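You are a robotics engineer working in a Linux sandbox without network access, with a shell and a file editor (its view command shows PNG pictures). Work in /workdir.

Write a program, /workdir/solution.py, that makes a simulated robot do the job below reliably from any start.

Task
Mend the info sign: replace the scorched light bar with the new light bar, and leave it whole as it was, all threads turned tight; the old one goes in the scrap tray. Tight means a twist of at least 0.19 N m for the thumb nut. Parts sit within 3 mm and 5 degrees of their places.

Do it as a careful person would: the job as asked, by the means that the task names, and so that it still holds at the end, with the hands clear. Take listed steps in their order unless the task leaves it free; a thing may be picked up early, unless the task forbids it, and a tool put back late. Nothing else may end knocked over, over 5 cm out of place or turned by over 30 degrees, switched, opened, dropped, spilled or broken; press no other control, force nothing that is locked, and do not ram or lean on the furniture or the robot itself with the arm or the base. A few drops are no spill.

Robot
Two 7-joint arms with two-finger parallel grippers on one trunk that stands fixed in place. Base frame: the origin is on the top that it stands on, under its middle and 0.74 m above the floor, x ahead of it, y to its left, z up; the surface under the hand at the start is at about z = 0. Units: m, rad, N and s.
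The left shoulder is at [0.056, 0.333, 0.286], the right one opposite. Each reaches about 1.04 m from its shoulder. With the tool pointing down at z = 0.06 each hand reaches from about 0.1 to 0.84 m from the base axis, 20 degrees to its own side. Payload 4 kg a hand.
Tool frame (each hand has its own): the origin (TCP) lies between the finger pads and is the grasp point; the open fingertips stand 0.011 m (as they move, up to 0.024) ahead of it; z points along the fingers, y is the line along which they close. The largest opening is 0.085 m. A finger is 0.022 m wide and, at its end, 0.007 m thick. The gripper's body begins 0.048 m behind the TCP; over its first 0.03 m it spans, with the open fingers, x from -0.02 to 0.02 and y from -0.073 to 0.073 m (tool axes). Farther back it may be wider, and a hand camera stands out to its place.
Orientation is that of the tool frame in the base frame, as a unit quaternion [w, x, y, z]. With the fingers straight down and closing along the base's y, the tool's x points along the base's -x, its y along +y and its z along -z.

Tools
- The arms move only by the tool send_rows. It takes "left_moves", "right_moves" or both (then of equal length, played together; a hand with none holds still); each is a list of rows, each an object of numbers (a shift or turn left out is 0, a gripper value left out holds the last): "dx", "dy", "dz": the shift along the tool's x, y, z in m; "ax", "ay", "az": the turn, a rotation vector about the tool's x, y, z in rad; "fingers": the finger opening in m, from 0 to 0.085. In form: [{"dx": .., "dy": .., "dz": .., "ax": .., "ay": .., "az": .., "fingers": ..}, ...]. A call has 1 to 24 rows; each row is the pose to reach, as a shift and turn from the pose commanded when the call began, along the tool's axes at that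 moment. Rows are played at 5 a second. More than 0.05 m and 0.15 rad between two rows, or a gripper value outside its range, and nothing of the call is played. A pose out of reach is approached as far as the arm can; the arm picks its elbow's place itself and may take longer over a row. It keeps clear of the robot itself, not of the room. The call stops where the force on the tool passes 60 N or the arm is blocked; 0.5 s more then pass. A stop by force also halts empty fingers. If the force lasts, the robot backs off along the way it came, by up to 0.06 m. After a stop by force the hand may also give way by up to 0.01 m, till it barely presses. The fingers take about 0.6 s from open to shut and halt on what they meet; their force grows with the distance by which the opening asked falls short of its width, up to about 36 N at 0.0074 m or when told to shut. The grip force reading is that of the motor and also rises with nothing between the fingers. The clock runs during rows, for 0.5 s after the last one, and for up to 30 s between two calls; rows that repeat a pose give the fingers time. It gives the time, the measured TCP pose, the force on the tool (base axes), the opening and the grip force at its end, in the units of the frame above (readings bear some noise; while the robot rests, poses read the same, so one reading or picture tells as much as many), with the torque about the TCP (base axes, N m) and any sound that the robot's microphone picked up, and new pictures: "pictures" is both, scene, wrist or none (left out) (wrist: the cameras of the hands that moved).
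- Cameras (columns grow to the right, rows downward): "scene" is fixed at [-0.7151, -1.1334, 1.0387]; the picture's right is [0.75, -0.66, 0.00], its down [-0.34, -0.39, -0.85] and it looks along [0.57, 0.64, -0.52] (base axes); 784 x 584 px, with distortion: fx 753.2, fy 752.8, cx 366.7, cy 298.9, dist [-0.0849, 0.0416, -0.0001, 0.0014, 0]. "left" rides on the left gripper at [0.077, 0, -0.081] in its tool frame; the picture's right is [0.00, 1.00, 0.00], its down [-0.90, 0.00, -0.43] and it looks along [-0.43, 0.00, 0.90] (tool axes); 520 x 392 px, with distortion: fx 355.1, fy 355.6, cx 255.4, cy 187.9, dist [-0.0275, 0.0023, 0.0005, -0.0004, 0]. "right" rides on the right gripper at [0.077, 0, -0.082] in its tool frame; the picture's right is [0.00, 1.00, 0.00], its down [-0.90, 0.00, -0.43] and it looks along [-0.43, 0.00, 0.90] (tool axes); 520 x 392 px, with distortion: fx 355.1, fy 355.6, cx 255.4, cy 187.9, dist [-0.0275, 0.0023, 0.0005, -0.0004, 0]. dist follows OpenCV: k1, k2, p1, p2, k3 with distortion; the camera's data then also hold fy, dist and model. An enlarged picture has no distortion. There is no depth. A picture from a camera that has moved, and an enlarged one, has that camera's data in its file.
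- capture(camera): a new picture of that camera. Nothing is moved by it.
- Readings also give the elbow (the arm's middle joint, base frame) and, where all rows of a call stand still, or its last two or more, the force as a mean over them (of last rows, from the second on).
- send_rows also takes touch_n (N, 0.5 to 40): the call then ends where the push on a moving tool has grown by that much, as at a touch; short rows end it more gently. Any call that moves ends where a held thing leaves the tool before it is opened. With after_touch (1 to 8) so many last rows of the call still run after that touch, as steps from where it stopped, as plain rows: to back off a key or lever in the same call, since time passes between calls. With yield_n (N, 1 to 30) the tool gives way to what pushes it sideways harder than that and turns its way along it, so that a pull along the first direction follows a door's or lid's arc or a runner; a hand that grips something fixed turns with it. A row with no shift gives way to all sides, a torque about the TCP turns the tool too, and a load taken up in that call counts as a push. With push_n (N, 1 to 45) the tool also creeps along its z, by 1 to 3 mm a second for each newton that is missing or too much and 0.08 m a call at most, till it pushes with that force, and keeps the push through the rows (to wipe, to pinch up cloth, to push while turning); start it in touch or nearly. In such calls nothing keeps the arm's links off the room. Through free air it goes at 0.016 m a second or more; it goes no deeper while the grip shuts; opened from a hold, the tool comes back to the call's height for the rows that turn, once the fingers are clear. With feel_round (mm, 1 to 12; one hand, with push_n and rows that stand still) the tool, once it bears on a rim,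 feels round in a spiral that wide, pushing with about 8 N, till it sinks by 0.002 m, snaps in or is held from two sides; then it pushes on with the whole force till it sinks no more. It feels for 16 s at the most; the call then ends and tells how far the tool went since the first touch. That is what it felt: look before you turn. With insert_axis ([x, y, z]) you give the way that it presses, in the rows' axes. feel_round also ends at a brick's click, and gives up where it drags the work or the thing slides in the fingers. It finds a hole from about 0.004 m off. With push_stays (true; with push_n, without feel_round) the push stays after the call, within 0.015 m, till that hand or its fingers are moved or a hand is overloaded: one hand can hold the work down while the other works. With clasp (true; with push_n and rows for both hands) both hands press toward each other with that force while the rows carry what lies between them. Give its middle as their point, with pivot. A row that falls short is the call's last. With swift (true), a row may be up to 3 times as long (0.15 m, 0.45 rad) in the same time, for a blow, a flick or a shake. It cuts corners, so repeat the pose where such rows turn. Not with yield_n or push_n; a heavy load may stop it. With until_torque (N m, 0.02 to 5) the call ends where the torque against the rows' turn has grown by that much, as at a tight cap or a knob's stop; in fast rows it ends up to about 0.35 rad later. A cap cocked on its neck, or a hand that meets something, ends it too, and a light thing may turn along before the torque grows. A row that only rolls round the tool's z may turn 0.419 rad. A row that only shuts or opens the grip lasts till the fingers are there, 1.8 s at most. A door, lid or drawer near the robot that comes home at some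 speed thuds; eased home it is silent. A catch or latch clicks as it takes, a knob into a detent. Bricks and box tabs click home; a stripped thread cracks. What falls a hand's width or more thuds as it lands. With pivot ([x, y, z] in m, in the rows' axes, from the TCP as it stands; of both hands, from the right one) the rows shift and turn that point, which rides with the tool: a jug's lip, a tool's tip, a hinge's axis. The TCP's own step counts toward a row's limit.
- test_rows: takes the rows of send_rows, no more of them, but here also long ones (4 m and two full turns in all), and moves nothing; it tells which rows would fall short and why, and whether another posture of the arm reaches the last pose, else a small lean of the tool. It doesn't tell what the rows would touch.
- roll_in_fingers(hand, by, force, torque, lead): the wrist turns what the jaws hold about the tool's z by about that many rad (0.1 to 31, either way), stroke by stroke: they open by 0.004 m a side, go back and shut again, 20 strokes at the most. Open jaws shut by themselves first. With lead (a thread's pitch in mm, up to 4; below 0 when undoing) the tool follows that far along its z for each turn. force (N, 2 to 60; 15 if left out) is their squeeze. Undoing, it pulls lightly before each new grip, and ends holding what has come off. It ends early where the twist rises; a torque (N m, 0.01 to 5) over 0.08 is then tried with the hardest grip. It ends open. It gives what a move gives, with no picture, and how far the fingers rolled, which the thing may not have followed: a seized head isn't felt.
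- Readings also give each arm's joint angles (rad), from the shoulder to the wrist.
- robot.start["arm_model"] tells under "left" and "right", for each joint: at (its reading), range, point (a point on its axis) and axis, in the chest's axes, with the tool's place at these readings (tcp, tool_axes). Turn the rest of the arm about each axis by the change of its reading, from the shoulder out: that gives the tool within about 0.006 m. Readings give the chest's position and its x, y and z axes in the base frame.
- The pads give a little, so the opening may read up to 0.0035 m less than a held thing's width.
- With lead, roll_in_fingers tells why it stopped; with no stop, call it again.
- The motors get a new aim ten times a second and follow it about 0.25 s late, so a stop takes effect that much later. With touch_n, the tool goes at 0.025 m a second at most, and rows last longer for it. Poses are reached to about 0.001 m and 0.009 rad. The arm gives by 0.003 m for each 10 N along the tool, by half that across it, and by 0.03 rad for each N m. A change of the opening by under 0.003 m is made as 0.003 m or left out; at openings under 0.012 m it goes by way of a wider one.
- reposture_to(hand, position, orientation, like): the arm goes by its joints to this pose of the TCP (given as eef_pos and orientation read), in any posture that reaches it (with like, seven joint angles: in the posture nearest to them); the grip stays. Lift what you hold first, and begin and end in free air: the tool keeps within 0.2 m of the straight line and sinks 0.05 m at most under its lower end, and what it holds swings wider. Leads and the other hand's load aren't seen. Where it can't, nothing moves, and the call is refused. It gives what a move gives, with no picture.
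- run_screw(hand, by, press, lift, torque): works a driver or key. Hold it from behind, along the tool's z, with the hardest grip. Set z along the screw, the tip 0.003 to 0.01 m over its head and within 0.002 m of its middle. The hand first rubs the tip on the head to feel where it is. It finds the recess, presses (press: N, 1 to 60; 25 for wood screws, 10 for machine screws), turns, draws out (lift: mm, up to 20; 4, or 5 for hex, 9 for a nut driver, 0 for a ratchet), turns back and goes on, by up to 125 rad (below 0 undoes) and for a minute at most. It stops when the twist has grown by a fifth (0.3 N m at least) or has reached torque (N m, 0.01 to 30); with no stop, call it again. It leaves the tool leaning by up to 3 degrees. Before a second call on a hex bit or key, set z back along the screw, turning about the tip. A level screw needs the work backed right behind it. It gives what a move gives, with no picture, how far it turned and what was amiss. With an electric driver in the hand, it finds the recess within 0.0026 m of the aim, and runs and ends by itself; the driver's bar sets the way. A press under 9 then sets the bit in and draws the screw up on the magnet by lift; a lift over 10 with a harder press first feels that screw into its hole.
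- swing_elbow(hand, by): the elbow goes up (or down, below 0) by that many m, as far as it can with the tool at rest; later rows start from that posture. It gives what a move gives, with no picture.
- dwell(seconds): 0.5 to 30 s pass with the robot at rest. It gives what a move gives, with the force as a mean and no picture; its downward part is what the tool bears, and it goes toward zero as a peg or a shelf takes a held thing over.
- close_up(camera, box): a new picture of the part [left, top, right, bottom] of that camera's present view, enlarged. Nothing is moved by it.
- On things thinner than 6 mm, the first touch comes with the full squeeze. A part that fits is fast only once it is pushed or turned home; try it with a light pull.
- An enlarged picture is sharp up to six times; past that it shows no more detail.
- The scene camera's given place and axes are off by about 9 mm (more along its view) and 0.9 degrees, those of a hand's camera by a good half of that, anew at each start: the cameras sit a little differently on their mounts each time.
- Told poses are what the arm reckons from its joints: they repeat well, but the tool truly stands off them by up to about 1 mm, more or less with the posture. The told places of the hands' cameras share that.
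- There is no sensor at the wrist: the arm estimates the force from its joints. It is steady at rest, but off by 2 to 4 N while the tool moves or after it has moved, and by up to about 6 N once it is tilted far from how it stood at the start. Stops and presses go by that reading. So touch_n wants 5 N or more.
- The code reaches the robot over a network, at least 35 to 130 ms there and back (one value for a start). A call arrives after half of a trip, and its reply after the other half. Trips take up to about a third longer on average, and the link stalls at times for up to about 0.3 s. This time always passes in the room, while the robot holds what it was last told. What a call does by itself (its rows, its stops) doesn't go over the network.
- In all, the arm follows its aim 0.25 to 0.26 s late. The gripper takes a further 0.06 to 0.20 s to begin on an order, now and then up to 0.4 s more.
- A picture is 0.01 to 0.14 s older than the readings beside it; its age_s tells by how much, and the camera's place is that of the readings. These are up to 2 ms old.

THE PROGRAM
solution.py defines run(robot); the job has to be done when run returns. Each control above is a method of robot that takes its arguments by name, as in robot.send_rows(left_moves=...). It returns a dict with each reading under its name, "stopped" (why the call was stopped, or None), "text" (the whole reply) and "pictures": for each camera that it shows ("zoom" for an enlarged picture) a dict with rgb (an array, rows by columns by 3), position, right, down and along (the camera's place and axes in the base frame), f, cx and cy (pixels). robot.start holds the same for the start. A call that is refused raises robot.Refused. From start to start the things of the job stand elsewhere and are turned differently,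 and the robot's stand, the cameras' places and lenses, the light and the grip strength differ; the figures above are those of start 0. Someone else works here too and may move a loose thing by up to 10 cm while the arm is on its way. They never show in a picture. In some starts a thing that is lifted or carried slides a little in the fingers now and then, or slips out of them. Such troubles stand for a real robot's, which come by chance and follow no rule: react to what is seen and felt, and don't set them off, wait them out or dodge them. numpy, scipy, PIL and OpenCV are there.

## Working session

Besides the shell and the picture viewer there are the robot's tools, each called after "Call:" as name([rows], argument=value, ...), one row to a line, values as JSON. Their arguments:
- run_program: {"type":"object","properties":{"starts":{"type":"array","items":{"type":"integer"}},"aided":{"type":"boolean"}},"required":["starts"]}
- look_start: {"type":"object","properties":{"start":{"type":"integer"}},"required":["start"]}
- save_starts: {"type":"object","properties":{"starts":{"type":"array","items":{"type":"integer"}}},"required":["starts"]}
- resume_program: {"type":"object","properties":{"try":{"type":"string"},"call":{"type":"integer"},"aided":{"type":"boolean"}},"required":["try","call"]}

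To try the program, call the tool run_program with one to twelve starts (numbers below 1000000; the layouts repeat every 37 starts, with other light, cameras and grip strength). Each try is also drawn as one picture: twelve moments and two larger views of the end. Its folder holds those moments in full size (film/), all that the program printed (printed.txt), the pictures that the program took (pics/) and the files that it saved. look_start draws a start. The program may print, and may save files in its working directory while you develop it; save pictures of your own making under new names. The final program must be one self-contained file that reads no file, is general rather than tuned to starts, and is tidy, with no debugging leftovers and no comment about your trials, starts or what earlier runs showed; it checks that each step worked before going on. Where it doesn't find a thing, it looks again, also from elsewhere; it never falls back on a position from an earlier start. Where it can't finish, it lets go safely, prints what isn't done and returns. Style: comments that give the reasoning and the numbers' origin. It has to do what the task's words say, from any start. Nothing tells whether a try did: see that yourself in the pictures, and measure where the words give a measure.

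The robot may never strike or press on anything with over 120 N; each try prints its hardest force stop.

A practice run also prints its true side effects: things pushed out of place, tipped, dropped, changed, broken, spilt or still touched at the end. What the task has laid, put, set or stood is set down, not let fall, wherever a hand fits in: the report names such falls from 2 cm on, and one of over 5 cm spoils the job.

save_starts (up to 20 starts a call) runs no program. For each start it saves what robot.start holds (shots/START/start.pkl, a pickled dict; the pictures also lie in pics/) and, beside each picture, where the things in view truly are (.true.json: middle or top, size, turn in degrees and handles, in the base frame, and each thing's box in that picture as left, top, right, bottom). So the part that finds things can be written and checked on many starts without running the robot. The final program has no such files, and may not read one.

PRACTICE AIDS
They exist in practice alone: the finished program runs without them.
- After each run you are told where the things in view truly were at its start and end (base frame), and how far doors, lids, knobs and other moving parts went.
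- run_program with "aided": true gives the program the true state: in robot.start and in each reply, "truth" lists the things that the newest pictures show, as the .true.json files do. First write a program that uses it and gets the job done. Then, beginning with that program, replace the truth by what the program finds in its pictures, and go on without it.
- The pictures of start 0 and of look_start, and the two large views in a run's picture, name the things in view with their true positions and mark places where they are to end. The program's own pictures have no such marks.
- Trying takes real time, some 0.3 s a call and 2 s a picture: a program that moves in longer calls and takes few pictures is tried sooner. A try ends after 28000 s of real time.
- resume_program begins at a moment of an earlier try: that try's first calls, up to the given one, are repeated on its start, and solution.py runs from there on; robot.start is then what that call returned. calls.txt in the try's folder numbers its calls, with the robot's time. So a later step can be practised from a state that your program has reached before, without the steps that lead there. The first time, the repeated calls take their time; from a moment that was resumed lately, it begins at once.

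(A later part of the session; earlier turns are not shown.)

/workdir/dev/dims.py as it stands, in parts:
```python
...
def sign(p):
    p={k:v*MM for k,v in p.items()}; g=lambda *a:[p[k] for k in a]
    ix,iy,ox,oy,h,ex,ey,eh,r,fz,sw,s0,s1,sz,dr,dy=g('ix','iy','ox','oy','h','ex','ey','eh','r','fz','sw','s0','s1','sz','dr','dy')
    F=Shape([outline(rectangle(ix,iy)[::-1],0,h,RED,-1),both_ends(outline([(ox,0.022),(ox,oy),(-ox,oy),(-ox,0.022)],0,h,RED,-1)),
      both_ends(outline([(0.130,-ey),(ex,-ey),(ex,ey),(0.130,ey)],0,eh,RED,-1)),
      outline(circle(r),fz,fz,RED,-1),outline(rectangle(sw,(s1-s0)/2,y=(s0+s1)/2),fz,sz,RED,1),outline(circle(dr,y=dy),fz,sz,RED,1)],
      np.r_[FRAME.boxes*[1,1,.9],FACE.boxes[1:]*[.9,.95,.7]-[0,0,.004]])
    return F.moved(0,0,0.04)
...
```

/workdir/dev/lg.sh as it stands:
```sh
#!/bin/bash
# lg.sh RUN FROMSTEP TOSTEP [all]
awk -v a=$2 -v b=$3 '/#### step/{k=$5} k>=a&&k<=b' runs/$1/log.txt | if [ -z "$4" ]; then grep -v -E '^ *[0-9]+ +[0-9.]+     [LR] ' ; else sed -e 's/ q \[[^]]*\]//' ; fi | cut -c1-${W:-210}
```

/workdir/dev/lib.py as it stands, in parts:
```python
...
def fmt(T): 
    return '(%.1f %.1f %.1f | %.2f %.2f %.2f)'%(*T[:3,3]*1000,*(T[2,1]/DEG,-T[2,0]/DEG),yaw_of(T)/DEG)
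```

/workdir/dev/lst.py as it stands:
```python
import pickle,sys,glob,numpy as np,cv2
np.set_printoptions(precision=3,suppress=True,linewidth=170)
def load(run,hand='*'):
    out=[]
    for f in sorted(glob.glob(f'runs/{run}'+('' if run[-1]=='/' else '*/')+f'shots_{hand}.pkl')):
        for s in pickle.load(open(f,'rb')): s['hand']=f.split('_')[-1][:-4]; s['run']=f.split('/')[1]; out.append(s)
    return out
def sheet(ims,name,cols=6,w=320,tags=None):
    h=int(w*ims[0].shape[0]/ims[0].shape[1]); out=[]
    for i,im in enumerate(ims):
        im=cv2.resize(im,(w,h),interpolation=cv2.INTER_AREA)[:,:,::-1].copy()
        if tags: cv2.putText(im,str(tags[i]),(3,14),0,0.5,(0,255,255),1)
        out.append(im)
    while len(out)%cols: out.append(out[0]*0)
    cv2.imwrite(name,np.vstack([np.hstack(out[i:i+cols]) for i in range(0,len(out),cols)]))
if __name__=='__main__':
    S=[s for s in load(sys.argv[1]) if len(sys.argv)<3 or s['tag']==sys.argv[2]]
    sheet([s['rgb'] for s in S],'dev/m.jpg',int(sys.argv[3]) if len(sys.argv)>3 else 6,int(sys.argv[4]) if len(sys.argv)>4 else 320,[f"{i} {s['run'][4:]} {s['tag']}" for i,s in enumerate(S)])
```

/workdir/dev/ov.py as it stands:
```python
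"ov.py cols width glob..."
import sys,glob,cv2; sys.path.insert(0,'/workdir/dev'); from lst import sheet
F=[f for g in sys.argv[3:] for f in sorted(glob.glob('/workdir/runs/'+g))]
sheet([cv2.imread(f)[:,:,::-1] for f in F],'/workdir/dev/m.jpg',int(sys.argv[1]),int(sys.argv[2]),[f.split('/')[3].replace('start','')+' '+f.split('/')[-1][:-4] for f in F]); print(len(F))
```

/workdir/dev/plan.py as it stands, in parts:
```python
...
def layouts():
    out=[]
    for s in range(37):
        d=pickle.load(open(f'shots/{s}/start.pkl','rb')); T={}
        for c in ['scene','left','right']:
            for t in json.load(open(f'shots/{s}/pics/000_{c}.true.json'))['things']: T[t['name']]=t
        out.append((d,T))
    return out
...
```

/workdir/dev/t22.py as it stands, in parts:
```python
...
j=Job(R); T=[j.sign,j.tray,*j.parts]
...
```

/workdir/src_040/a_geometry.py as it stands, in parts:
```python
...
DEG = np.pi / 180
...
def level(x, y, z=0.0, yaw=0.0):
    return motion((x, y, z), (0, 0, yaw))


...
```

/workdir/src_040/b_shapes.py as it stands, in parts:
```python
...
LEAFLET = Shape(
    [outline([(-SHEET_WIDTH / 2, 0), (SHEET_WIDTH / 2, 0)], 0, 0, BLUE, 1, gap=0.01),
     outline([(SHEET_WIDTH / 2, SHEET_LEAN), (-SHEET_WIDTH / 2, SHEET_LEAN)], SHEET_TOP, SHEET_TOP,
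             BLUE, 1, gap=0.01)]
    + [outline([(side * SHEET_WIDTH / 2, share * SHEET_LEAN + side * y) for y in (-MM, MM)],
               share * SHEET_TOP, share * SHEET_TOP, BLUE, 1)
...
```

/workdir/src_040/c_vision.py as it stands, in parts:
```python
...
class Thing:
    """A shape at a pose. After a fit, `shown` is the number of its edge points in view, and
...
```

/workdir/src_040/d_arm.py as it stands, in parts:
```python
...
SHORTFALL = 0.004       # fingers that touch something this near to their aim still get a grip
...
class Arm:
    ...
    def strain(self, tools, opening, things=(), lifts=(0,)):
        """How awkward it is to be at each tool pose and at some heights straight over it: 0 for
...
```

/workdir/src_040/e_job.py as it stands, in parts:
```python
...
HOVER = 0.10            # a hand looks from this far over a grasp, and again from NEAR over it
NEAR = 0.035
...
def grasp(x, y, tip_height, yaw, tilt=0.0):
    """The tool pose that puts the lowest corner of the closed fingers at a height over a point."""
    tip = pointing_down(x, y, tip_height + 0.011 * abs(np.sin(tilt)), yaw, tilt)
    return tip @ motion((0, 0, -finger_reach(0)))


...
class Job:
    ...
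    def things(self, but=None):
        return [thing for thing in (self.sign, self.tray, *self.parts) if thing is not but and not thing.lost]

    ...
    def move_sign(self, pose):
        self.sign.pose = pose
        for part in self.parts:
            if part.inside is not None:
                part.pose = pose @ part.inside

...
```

```bash
cd /workdir; cat > dev/t33.py <<'E'
from lib import *
from plan import layouts
LAY=layouts(); np.set_printoptions(precision=2,suppress=True,linewidth=220)
class R: pass
for st in map(int,sys.argv[1:]):
    r=R(); r.start=LAY[st][0]; j=Job(r); T=LAY[st][1]
    P=lambda n: level(*T[n]['centre'][:2],0,T[n]['yaw']*DEG)
    j.room.leaflet=Thing(LEAFLET,P('repair leaflet')@level(0,-0.0965)); j.move_sign(P('sign housing')); j.tray.pose=P('scrap tray'); j.new_bar.pose=P('new light bar')
    print(st,'bar',fmt(j.new_bar.pose),'tray',fmt(j.tray.pose),'sign',fmt(j.sign.pose))
    tilts=(-40,-32,-24,-12,0,10,20,30,40,50)
    for a in j.arms:
        print(a.name,tilts)
        for yaw in (0,np.pi):
            for x in (-0.07,-0.05,-0.02,0.02,0.05,0.07):
                tools=[j.new_bar.pose@level(0,0,0,yaw)@grasp(x,0,0.004,0,t*DEG) for t in tilts]
                print('  %.1f %5.2f'%(yaw,x),a.strain(tools,0.03,j.things(j.new_bar),(SHORTFALL,NEAR,HOVER)), a.strain(tools,0.03,j.things(j.new_bar),(SHORTFALL,)))
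E
python dev/t33.py 25
```

```text
25 bar (161.0 -402.0 0.0 | 0.00 -0.00 71.00) tray (464.0 -502.0 0.0 | 0.00 -0.00 82.00) sign (313.0 -103.0 0.0 | 0.00 -0.00 -57.00)
left (-40, -32, -24, -12, 0, 10, 20, 30, 40, 50)
  0.0 -0.07 [inf inf inf inf inf inf inf inf inf inf] [ inf  inf  inf  inf  inf  inf  inf 0.59 0.05 0.21]
  0.0 -0.05 [ inf  inf  inf  inf  inf  inf  inf  inf 0.72  inf] [ inf  inf  inf  inf  inf  inf  inf 0.24 0.41 0.63]
  0.0 -0.02 [ inf  inf  inf  inf  inf  inf  inf 0.87 0.82  inf] [ inf  inf  inf  inf  inf  inf 0.83 0.74 0.82 0.76]
  0.0  0.02 [ inf  inf  inf  inf  inf  inf 0.72 0.46 0.19 0.03] [ inf  inf  inf  inf  inf  inf 0.72 0.46 0.19 0.03]
  0.0  0.05 [ inf  inf  inf  inf  inf 0.67 0.12 0.1  0.02 0.  ] [ inf  inf  inf  inf  inf 0.41 0.12 0.   0.   0.  ]
  0.0  0.07 [ inf  inf  inf  inf  inf 0.14 0.06 0.04  inf 0.  ] [ inf  inf  inf  inf  inf 0.04 0.   0.   0.   0.  ]
  3.1 -0.07 [ inf 0.04 0.   0.04  inf  inf  inf  inf  inf  inf] [0.45 0.04 0.   0.02  inf  inf  inf  inf  inf  inf]
  3.1 -0.05 [0.   0.   0.04 0.47  inf  inf  inf  inf  inf  inf] [0.   0.   0.04 0.35  inf  inf  inf  inf  inf  inf]
  3.1 -0.02 [0.19 0.4  0.62  inf  inf  inf  inf  inf  inf  inf] [0.19 0.4  0.62 0.85  inf  inf  inf  inf  inf  inf]
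  3.1  0.02 [0.82 0.77  inf  inf  inf  inf  inf  inf  inf  inf] [0.82 0.77 0.61  inf  inf  inf  inf  inf  inf  inf]
  3.1  0.05 [0.72  inf  inf  inf  inf  inf  inf  inf  inf  inf] [0.41 0.2  0.98  inf  inf  inf  inf  inf  inf  inf]
  3.1  0.07 [inf inf inf inf inf inf inf inf inf inf] [0.05 0.36  inf  inf  inf  inf  inf  inf  inf  inf]
right (-40, -32, -24, -12, 0, 10, 20, 30, 40, 50)
  0.0 -0.07 [0.01 0.18 0.56  inf  inf  inf  inf  inf  inf  inf] [0.01 0.18 0.56  inf  inf  inf  inf  inf  inf  inf]
  0.0 -0.05 [0.08 0.35  inf  inf  inf  inf  inf  inf  inf  inf] [0.08 0.35  inf  inf  inf  inf  inf  inf  inf  inf]
  0.0 -0.02 [0.28  inf  inf  inf  inf  inf  inf  inf  inf  inf] [0.28  inf  inf  inf  inf  inf  inf  inf  inf  inf]
  0.0  0.02 [inf inf inf inf inf inf inf inf inf inf] [ inf  inf  inf  inf  inf  inf  inf  inf  inf 0.68]
  0.0  0.05 [inf inf inf inf inf inf inf inf inf inf] [inf inf inf inf inf inf inf inf inf inf]
  0.0  0.07 [inf inf inf inf inf inf inf inf inf inf] [inf inf inf inf inf inf inf inf inf inf]
  3.1 -0.07 [0.93  inf  inf  inf  inf  inf  inf  inf  inf  inf] [0.93  inf  inf  inf  inf  inf  inf  inf  inf  inf]
  3.1 -0.05 [inf inf inf inf inf inf inf inf inf inf] [ inf  inf  inf  inf  inf  inf  inf  inf  inf 0.68]
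  3.1 -0.02 [inf inf inf inf inf inf inf inf inf inf] [inf inf inf inf inf inf inf inf inf inf]
  3.1  0.02 [inf inf inf inf inf inf inf inf inf inf] [inf inf inf inf inf inf inf inf inf inf]
  3.1  0.05 [inf inf inf inf inf inf inf inf inf inf] [inf inf inf inf inf inf inf inf inf inf]
  3.1  0.07 [inf inf inf inf inf inf inf inf inf inf] [inf inf inf inf inf inf inf inf inf inf]
```

```bash
cd /workdir; for r in 040_start13 040_start4; do echo $r; W=230 dev/lg.sh $r 8 8 | grep -v "== lift\|== let_go" | head -60; done; grep -h check_hold runs/040_*/log.txt | grep -v "fits [13] " | cut -c1-220
```

```text
040_start13
 241  573.8 #### step 8 cpu 22
 241  573.8 == fit_in new bar
 241  573.8 == choose new bar 
 241  573.8    choose = 0.5587 left (-20.0 0.0 28.0 | 0.00 -0.00 0.00) (296.7 169.3 4.8 | -0.11 -0.12 -125.94)
 246  584.9 measure sign (295.5 169.6 0.2 | -0.10 -0.08 -125.89) d [ 0.38 -1.11  0.17 -0.1  -0.08  0.05] s0.90 n440 fits 1 TRUE [296. 169.] z0 y-126.0 t0
 248  586.1 measure sign (295.4 169.5 0.2 | -0.10 -0.02 -125.87) d [ 0.15 -0.02  0.25 -0.1  -0.02  0.02] s0.85 n806 fits 1 TRUE [296. 169.] z0 y-126.0 t0
 248  586.1 == close_in left new bar 
 251  591.9 measure new bar (196.8 -231.3 0.2 | 0.00 -0.02 103.93) d [ 0.88  0.04  0.24  0.   -0.02 -0.17] s0.98 n129 fits 3 TRUE [ 197. -233.] z0 y104.0 t0
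 253  593.0 TROUBLE the new bar isn't where it was
 253  593.0 measure new bar (196.8 -231.3 0.2 | 0.00 -0.02 103.93) d [ 0.    0.    0.24  0.   -0.02  0.  ] s0.50 n254 fits 3 TRUE [ 152. -233.] z0 y103.0 t0
 253  593.0 == find new bar
 264  618.7 == identify new bar   
 264  618.7 guesses (139.9 -232.6 -1.3 | 0.08 0.04 103.06) s1.00 n387 (129.9 -189.6 -1.4 | 0.05 0.05 103.03) s0.74 n387 (144.5 -214.5 13.8 | 0.01 0.64 103.03) s0.58 n387 bare(121.4 -152.6 -3.1 | 0.09 0.06 102.95) s0.58 n294
 269  642.0 close new bar (140.1 -231.9 0.1 | 0.03 0.12 103.11) d [ 0.61 -0.36  1.36 -0.04  0.09  0.05] s1.00 n129 fits 3 TRUE [ 141. -233.] z0 y103.0 t0
 269  642.0 recognise_bar (140.1 -231.9 0.1 | 0.03 0.12 103.11) tilt 0 z-axis [0. 0. 1.] s1.00 n129 TRUE [ 141. -233.] z0 y103.0 t0
 269  642.0 == fit_in new bar
 269  642.0 == choose new bar 
 269  642.0    choose = 1.3021 left (20.0 0.0 28.0 | 0.00 -0.00 0.00) (295.4 169.5 5.2 | -0.10 -0.02 -125.87)
 271  646.0 measure sign (295.5 170.1 -0.0 | -0.08 -0.09 -125.93) d [-0.49 -0.27 -0.   -0.08 -0.09 -0.06] s0.90 n270 fits 1 TRUE [296. 169.] z0 y-126.0 t0
 273  647.1 measure sign (295.7 170.2 0.1 | -0.01 -0.18 -125.87) d [-0.21  0.08  0.13 -0.01 -0.18  0.07] s0.86 n439 fits 1 TRUE [296. 169.] z0 y-126.0 t0
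 273  647.1 == close_in left new bar 
 275  648.1 REFUSED reposture_to it found no way there; nothing moved {'hand': 'left', 'position': [0.13557220866351558, -0.21238320004132324, 0.12801433420828273], 'orientation': [0.000888455120547528, 0.7831951561022299, -0.6217
 275  648.1 TROUBLE the left arm couldn't go its way
 275  648.1 == fit_in new bar
 275  648.1 == choose new bar 
 275  648.1    choose = 2.2621 left (-10.2 0.0 30.4 | 0.00 -23.30 180.00) (295.7 170.2 5.1 | -0.01 -0.18 -125.87)
 275  648.1 == choose new bar  
 275  648.1    choose = 2.0342 right (59.8 -0.0 30.4 | 0.00 -23.30 180.00) (480.0 -370.0 0.0 | 0.00 -0.00 60.00)
 275  648.1 == close_in right new bar 
 281  664.1 measure new bar (140.5 -232.3 -0.2 | 0.00 -0.00 102.98) d [-0.45 -0.33 -0.16 -0.   -0.   -0.13] s0.98 n129 fits 3 TRUE [ 141. -233.] z0 y103.0 t0
 283  665.3 measure new bar (140.7 -232.3 -0.2 | -0.00 0.01 102.94) d [-0.08 -0.12 -0.23 -0.    0.01 -0.04] s0.90 n258 fits 3 TRUE [ 141. -233.] z0 y103.0 t0
 287  670.0 check_hold new bar (144.2 -248.8 -5.5 | 0.00 1.62 103.04) d [-2.13  0.3  -2.   -0.    1.61  0.1 ] s0.84 n115 fits 129 TRUE [ 141. -233.] z0 y103.0 t0
 288  673.8 == put_down right 
 288  673.8 == lower right  
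 291  678.5 check_hold new bar (481.0 -368.7 83.1 | -0.14 -2.02 60.00) d [ 1.97 -0.   -1.58 -0.   -2.04 -0.01] s0.83 n115 fits 3 TRUE [ 488. -357.] z83 y60.0 t4
 293  682.2 check_hold new bar (480.0 -369.2 11.5 | 0.08 -0.56 60.18) d [ 0.54  0.44  0.16 -0.   -0.31  0.16] s0.82 n119 fits 3 TRUE [ 487. -358.] z14 y60.0 t2
 294  684.9 TROUBLE the new bar found nothing to stand on
 294  684.9 == park_load right
 294  684.9 == put_down right 
 294  684.9 == lower right  
 297  687.3 check_hold new bar (460.1 -370.4 86.2 | -0.16 0.82 60.15) d [ 0.04  0.02  1.27 -0.    1.12 -0.08] s0.79 n119 fits 3 TRUE [ 467. -359.] z90 y60.0 t1
 299  691.2 check_hold new bar (459.8 -369.0 12.4 | 0.17 0.38 59.65) d [ 0.75 -0.09  0.16 -0.   -0.04  0.05] s0.79 n119 fits 3 TRUE [ 467. -358.] z15 y59.0 t1
 300  694.4    lower = -0.0045
 306  698.7    let_go =  
 306  698.7 measure new bar (466.1 -359.3 -0.7 | -0.00 0.21 59.37) d [-9.72 -0.13 -0.7   0.    0.21 -0.2 ] s1.00 n258 fits 3 TRUE [ 467. -359.] z0 y59.0 t0
 306  698.7 == fit_in new bar
 306  698.7 == choose new bar 
 306  698.7    choose = 0.2135 right (20.0 -0.0 28.0 | 0.00 -0.00 180.00) (295.7 170.2 5.1 | 0.01 0.18 54.13)
 308  702.2 measure sign (296.8 169.1 -0.0 | -0.05 -0.09 -125.92) d [ 0.22  1.58 -0.04 -0.05 -0.09 -0.05] s0.89 n440 fits 1 TRUE [296. 169.] z0 y-126.0 t0
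 310  703.3 measure sign (296.7 169.0 -0.2 | -0.05 -0.09 -125.90) d [ 0.15 -0.04 -0.18 -0.05 -0.09  0.02] s0.88 n800 fits 1 TRUE [296. 169.] z0 y-126.0 t0
 310  703.3 == close_in right new bar 
 313  708.6 measure new bar (466.7 -358.1 -0.0 | -0.00 -0.00 59.61) d [ 1.3   0.07 -0.    0.   -0.    0.24] s1.00 n129 fits 3 TRUE [ 467. -359.] z0 y59.0 t0
 315  709.7 measure new bar (466.7 -358.1 0.6 | 0.00 -0.06 59.46) d [ 0.03  0.07  0.57  0.   -0.06 -0.15] s1.00 n250 fits 3 TRUE [ 467. -359.] z0 y59.0 t0
 319  714.1 check_hold new bar (467.2 -357.9 0.3 | -0.00 -0.25 59.58) d [ 0.43 -0.36 -0.26  0.   -0.19  0.12] s0.94 n71 fits 3 TRUE [ 466. -359.] z0 y59.0 t0
 320  715.4 == lower right  sign
 323  720.9 check_hold new bar (296.1 168.6 85.0 | 0.20 0.44 54.29) d [-1.07  0.06  0.07  0.    0.28 -0.06] s0.87 n70 fits 3 TRUE [295. 168.] z84 y54.0 t1
 323  720.9 measure sign (296.6 168.9 -0.0 | 0.01 -0.06 -125.98) d [ 0.16 -0.05 -0.04  0.01 -0.06 -0.08] s0.90 n242 fits 1 TRUE [296. 169.] z0 y-126.0 t0
 325  724.1 check_hold new bar (296.3 168.2 24.8 | -0.21 0.33 53.82) d [ 0.62  0.09 -0.05 -0.   -0.06  0.04] s0.93 n71 fits 3 TRUE [296. 168.] z24 y54.0 t0
 325  724.1 measure sign (296.5 168.8 -0.2 | -0.04 0.06 -126.02) d [ 0.09  0.01 -0.21 -0.04  0.06 -0.04] s0.79 n188 fits 1 TRUE [296. 169.] z0 y-126.0 t0
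 330  729.5    lower = 0.0007
040_start4
 227  518.1 #### step 8 cpu 13
 227  518.1 == fit_in new bar
 227  518.1 == choose new bar 
 227  518.1    choose = 1.6239 left (55.0 -0.0 29.8 | 0.00 -11.91 180.00) (272.7 -49.7 5.1 | 0.05 0.09 68.87)
 227  518.1 == choose new bar  
 227  518.1    choose = 1.8098 right (-59.8 0.0 30.4 | 0.00 -23.30 0.00) (180.0 -650.0 0.0 | 0.00 -0.00 30.00)
 232  530.7 measure sign (273.1 -50.2 0.1 | -0.02 -0.05 -111.44) d [ 0.3   0.52  0.14 -0.02 -0.05 -0.32] s0.85 n523 fits 1 TRUE [272. -49.] z0 y-111.0 t0
 234  531.8 measure sign (273.1 -50.2 0.0 | 0.01 -0.13 -111.42) d [ 0.01 -0.01  0.    0.01 -0.13  0.02] s0.83 n910 fits 1 TRUE [272. -49.] z0 y-111.0 t0
 234  531.8 == close_in left new bar 
 236  532.7 REFUSED reposture_to it found no way there; nothing moved {'hand': 'left', 'position': [0.17851964495142952, -0.36761384533949537, 0.12961362578963925], 'orientation': [0.0647253240717835, 0.7721619606302479, 0.6271478
 236  532.7 TROUBLE the left arm couldn't go its way
 236  532.7 == fit_in new bar
 236  532.7 == choose new bar 
 236  532.7    choose = 1.8854 right (-59.8 0.0 30.4 | 0.00 -23.30 0.00) (273.1 -50.2 5.0 | 0.01 -0.13 -111.42)
 236  532.7 == choose new bar  
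 236  532.7    choose = 1.8097 right (-59.8 0.0 30.4 | 0.00 -23.30 0.00) (180.0 -650.0 0.0 | 0.00 -0.00 30.00)
 241  546.9 measure sign (272.4 -49.8 -0.1 | -0.07 -0.08 -111.17) d [-0.16 -0.75 -0.08 -0.07 -0.08  0.25] s0.84 n453 fits 1 TRUE [272. -49.] z0 y-111.0 t0
 243  548.0 measure sign (272.6 -49.6 -0.1 | -0.13 -0.10 -111.16) d [-0.18  0.07 -0.05 -0.13 -0.1   0.01] s0.84 n872 fits 1 TRUE [272. -49.] z0 y-111.0 t0
 243  548.0 == close_in right new bar 
 247  557.1 measure new bar (167.2 -421.6 0.0 | 0.00 -0.01 78.10) d [-0.32  0.03  0.03 -0.   -0.01 -0.07] s0.96 n129 fits 3 TRUE [ 167. -421.] z0 y78.0 t0
 249  558.3 measure new bar (167.2 -421.2 -0.5 | 0.00 -0.09 78.07) d [ 0.37  0.03 -0.45  0.   -0.09 -0.03] s0.95 n258 fits 3 TRUE [ 167. -421.] z0 y78.0 t0
 253  563.6 check_hold new bar (168.5 -419.3 -0.7 | -0.00 -0.21 78.49) d [ 2.13 -0.82 -0.27  0.   -0.12  0.42] s0.80 n113 fits 3 TRUE [ 168. -422.] z0 y78.0 t0
 254  564.9 == lower right  sign
 255  565.9 TROUBLE the new bar slipped out of the fingers
 257  568.2 == find new bar
 263  577.2 == identify new bar   
 263  577.2 guesses (168.5 -422.0 -0.5 | 0.02 -0.05 78.29) s1.00 n387 bare(371.6 -429.5 31.6 | 0.02 -0.62 52.39) s0.73 n270 bare(185.1 -341.3 -2.8 | 0.10 0.13 78.31) s0.56 n294 bare(358.8 -422.9 34.5 | -0.04 -0.21 52.37) s0.57 n26
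 267  596.2 close new bar (168.4 -421.9 -0.5 | -0.01 -0.26 78.29) d [ 0.03  0.1   0.02 -0.04 -0.22  0.01] s1.00 n258 fits 3 TRUE [ 168. -422.] z0 y78.0 t0
 267  596.2 recognise_bar (168.4 -421.9 -0.5 | -0.01 -0.26 78.29) tilt 0 z-axis [-0. -0.  1.] s1.00 n258 TRUE [ 168. -422.] z0 y78.0 t0
 267  596.2 == fit_in new bar
 267  596.2 == choose new bar 
 267  596.2    choose = 1.873 right (-59.8 0.0 30.4 | 0.00 -23.30 0.00) (272.6 -49.6 4.9 | -0.13 -0.10 -111.16)
 267  596.2 == choose new bar  
 267  596.2    choose = 1.7969 right (-59.8 0.0 30.4 | 0.00 -23.30 0.00) (180.0 -650.0 0.0 | 0.00 -0.00 30.00)
 270  603.8 measure sign (272.5 -49.4 -0.2 | -0.11 -0.11 -111.20) d [-0.22 -0.14 -0.17 -0.11 -0.11 -0.04] s0.84 n464 fits 1 TRUE [272. -49.] z0 y-111.0 t0
 272  604.9 measure sign (272.6 -49.5 -0.1 | -0.08 -0.09 -111.16) d [ 0.12  0.14 -0.1  -0.08 -0.09  0.04] s0.83 n873 fits 1 TRUE [272. -49.] z0 y-111.0 t0
 272  604.9 == close_in right new bar 
 276  613.3 measure new bar (168.7 -422.4 -0.0 | 0.00 -0.01 78.21) d [-0.47 -0.35 -0.02  0.   -0.01 -0.09] s0.94 n129 fits 3 TRUE [ 168. -422.] z0 y78.0 t0
 278  614.5 measure new bar (168.5 -422.3 -0.1 | 0.00 -0.01 78.13) d [ 0.08  0.18 -0.11 -0.   -0.01 -0.07] s0.93 n258 fits 3 TRUE [ 168. -422.] z0 y78.0 t0
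 282  619.0 check_hold new bar (168.9 -420.6 -0.7 | 0.00 -0.11 78.16) d [ 1.73  0.   -0.57  0.   -0.1   0.03] s0.76 n111 fits 3 TRUE [ 168. -422.] z0 y78.0 t0
 283  620.6 TROUBLE the new bar slipped out of the fingers
 286  624.5 == find new bar
 292  633.7 == identify new bar   
 292  633.7 guesses (169.0 -424.1 -0.2 | 0.05 -0.03 78.41) s0.99 n387 bare(361.8 -442.1 32.8 | 0.03 -0.98 52.48) s0.68 n278 (182.3 -359.5 -0.1 | 0.03 -0.08 78.42) s0.61 n387 bare(358.3 -423.5 35.5 | -0.04 0.15 52.12) s0.57 n268
 296  653.4 close new bar (168.6 -423.6 -0.9 | 0.02 -0.28 78.44) d [ 0.47  0.51 -0.76 -0.04 -0.25  0.03] s0.99 n258 fits 3 TRUE [ 168. -424.] z0 y78.0 t0
 296  653.4 recognise_bar (168.6 -423.6 -0.9 | 0.02 -0.28 78.44) tilt 0 z-axis [-0. -0.  1.] s0.99 n258 TRUE [ 168. -424.] z0 y78.0 t0
 296  653.4 == fit_in new bar
 296  653.4 == choose new bar 
 296  653.4    choose = 1.8512 right (-59.8 0.0 30.4 | 0.00 -23.30 0.00) (272.6 -49.5 4.9 | -0.08 -0.09 -111.16)
 296  653.4 == choose new bar  
 296  653.4    choose = 1.7789 right (-59.8 0.0 30.4 | 0.00 -23.30 0.00) (160.0 -650.0 0.0 | 0.00 -0.00 30.00)
 299  661.0 measure sign (272.5 -49.7 0.1 | -0.10 -0.11 -111.20) d [ 0.13 -0.02  0.14 -0.1  -0.11 -0.04] s0.86 n463 fits 1 TRUE [272. -49.] z0 y-111.0 t0
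 301  662.2 measure sign (272.6 -49.6 0.1 | -0.21 -0.09 -111.17) d [-0.06  0.09  0.07 -0.21 -0.09  0.03] s0.85 n869 fits 1 TRUE [272. -49.] z0 y-111.0 t0
 301  662.2 == close_in right new bar 
 305  670.6 measure new bar (168.9 -424.1 -0.1 | 0.00 -0.00 78.39) d [-0.4  -0.41 -0.08  0.   -0.   -0.05] s0.95 n129 fits 3 TRUE [ 168. -424.] z0 y78.0 t0
 307  671.8 measure new bar (168.8 -424.1 0.1 | 0.00 0.00 78.39) d [-0.08  0.12  0.05  0.    0.    0.  ] s0.93 n258 fits 3 TRUE [ 168. -424.] z0 y78.0 t0
 311  676.7 check_hold new bar (169.8 -422.5 -0.5 | -0.00 -0.09 78.64) d [ 1.79 -0.63 -0.57  0.   -0.09  0.24] s0.76 n113 fits 3 TRUE [ 169. -424.] z0 y78.0 t0
 312  678.0 == lower right  sign
 316  687.2 check_hold new bar (268.7 -61.9 70.3 | -0.31 7.07 -112.01) d [ 8.97  1.02 -3.13 -0.   -0.89 -0.62] s0.82 n114 fits 129 TRUE [273. -48.] z64 y-112.0 t8
 316  687.2 measure sign (272.8 -49.8 -0.1 | -0.14 -0.08 -111.19) d [ 0.11  0.16 -0.14 -0.14 -0.08 -0.02] s0.94 n293 fits 1 TRUE [272. -49.] z0 y-111.0 t0
 287  670.0 check_hold new bar (144.2 -248.8 -5.5 | 0.00 1.62 103.04) d [-2.13  0.3  -2.   -0.    1.61  0.1 ] s0.84 n115 fits 129 TRUE [ 141. -233.] z0 y103.0 t0
 316  687.2 check_hold new bar (268.7 -61.9 70.3 | -0.31 7.07 -112.01) d [ 8.97  1.02 -3.13 -0.   -0.89 -0.62] s0.82 n114 fits 129 TRUE [273. -48.] z64 y-112.0 t8
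```

```bash
cd /workdir; ls runs/040_start4/ov | grep -i bar; python dev/ov.py 3 640 '040_start13/ov/0287*' '040_start13/ov/0291_check*' '040_start13/ov/0319*' '040_start4/ov/0253*' '040_start4/ov/0311*' '040_start4/ov/0316_check*'
```

```text
0063_close_newbar.jpg
0063_recognise_bar.jpg
0207_measure_scorchedbar.jpg
0209_measure_scorchedbar.jpg
0213_check_hold_scorchedbar.jpg
0217_check_hold_scorchedbar.jpg
0219_check_hold_scorchedbar.jpg
0226_measure_scorchedbar.jpg
0247_measure_newbar.jpg
0249_measure_newbar.jpg
0253_check_hold_newbar.jpg
0267_close_newbar.jpg
0267_recognise_bar.jpg
0276_measure_newbar.jpg
0278_measure_newbar.jpg
0282_check_hold_newbar.jpg
0296_close_newbar.jpg
0296_recognise_bar.jpg
0305_measure_newbar.jpg
0307_measure_newbar.jpg
0311_check_hold_newbar.jpg
0316_check_hold_newbar.jpg
0318_check_hold_newbar.jpg
0330_measure_newbar.jpg
6
```

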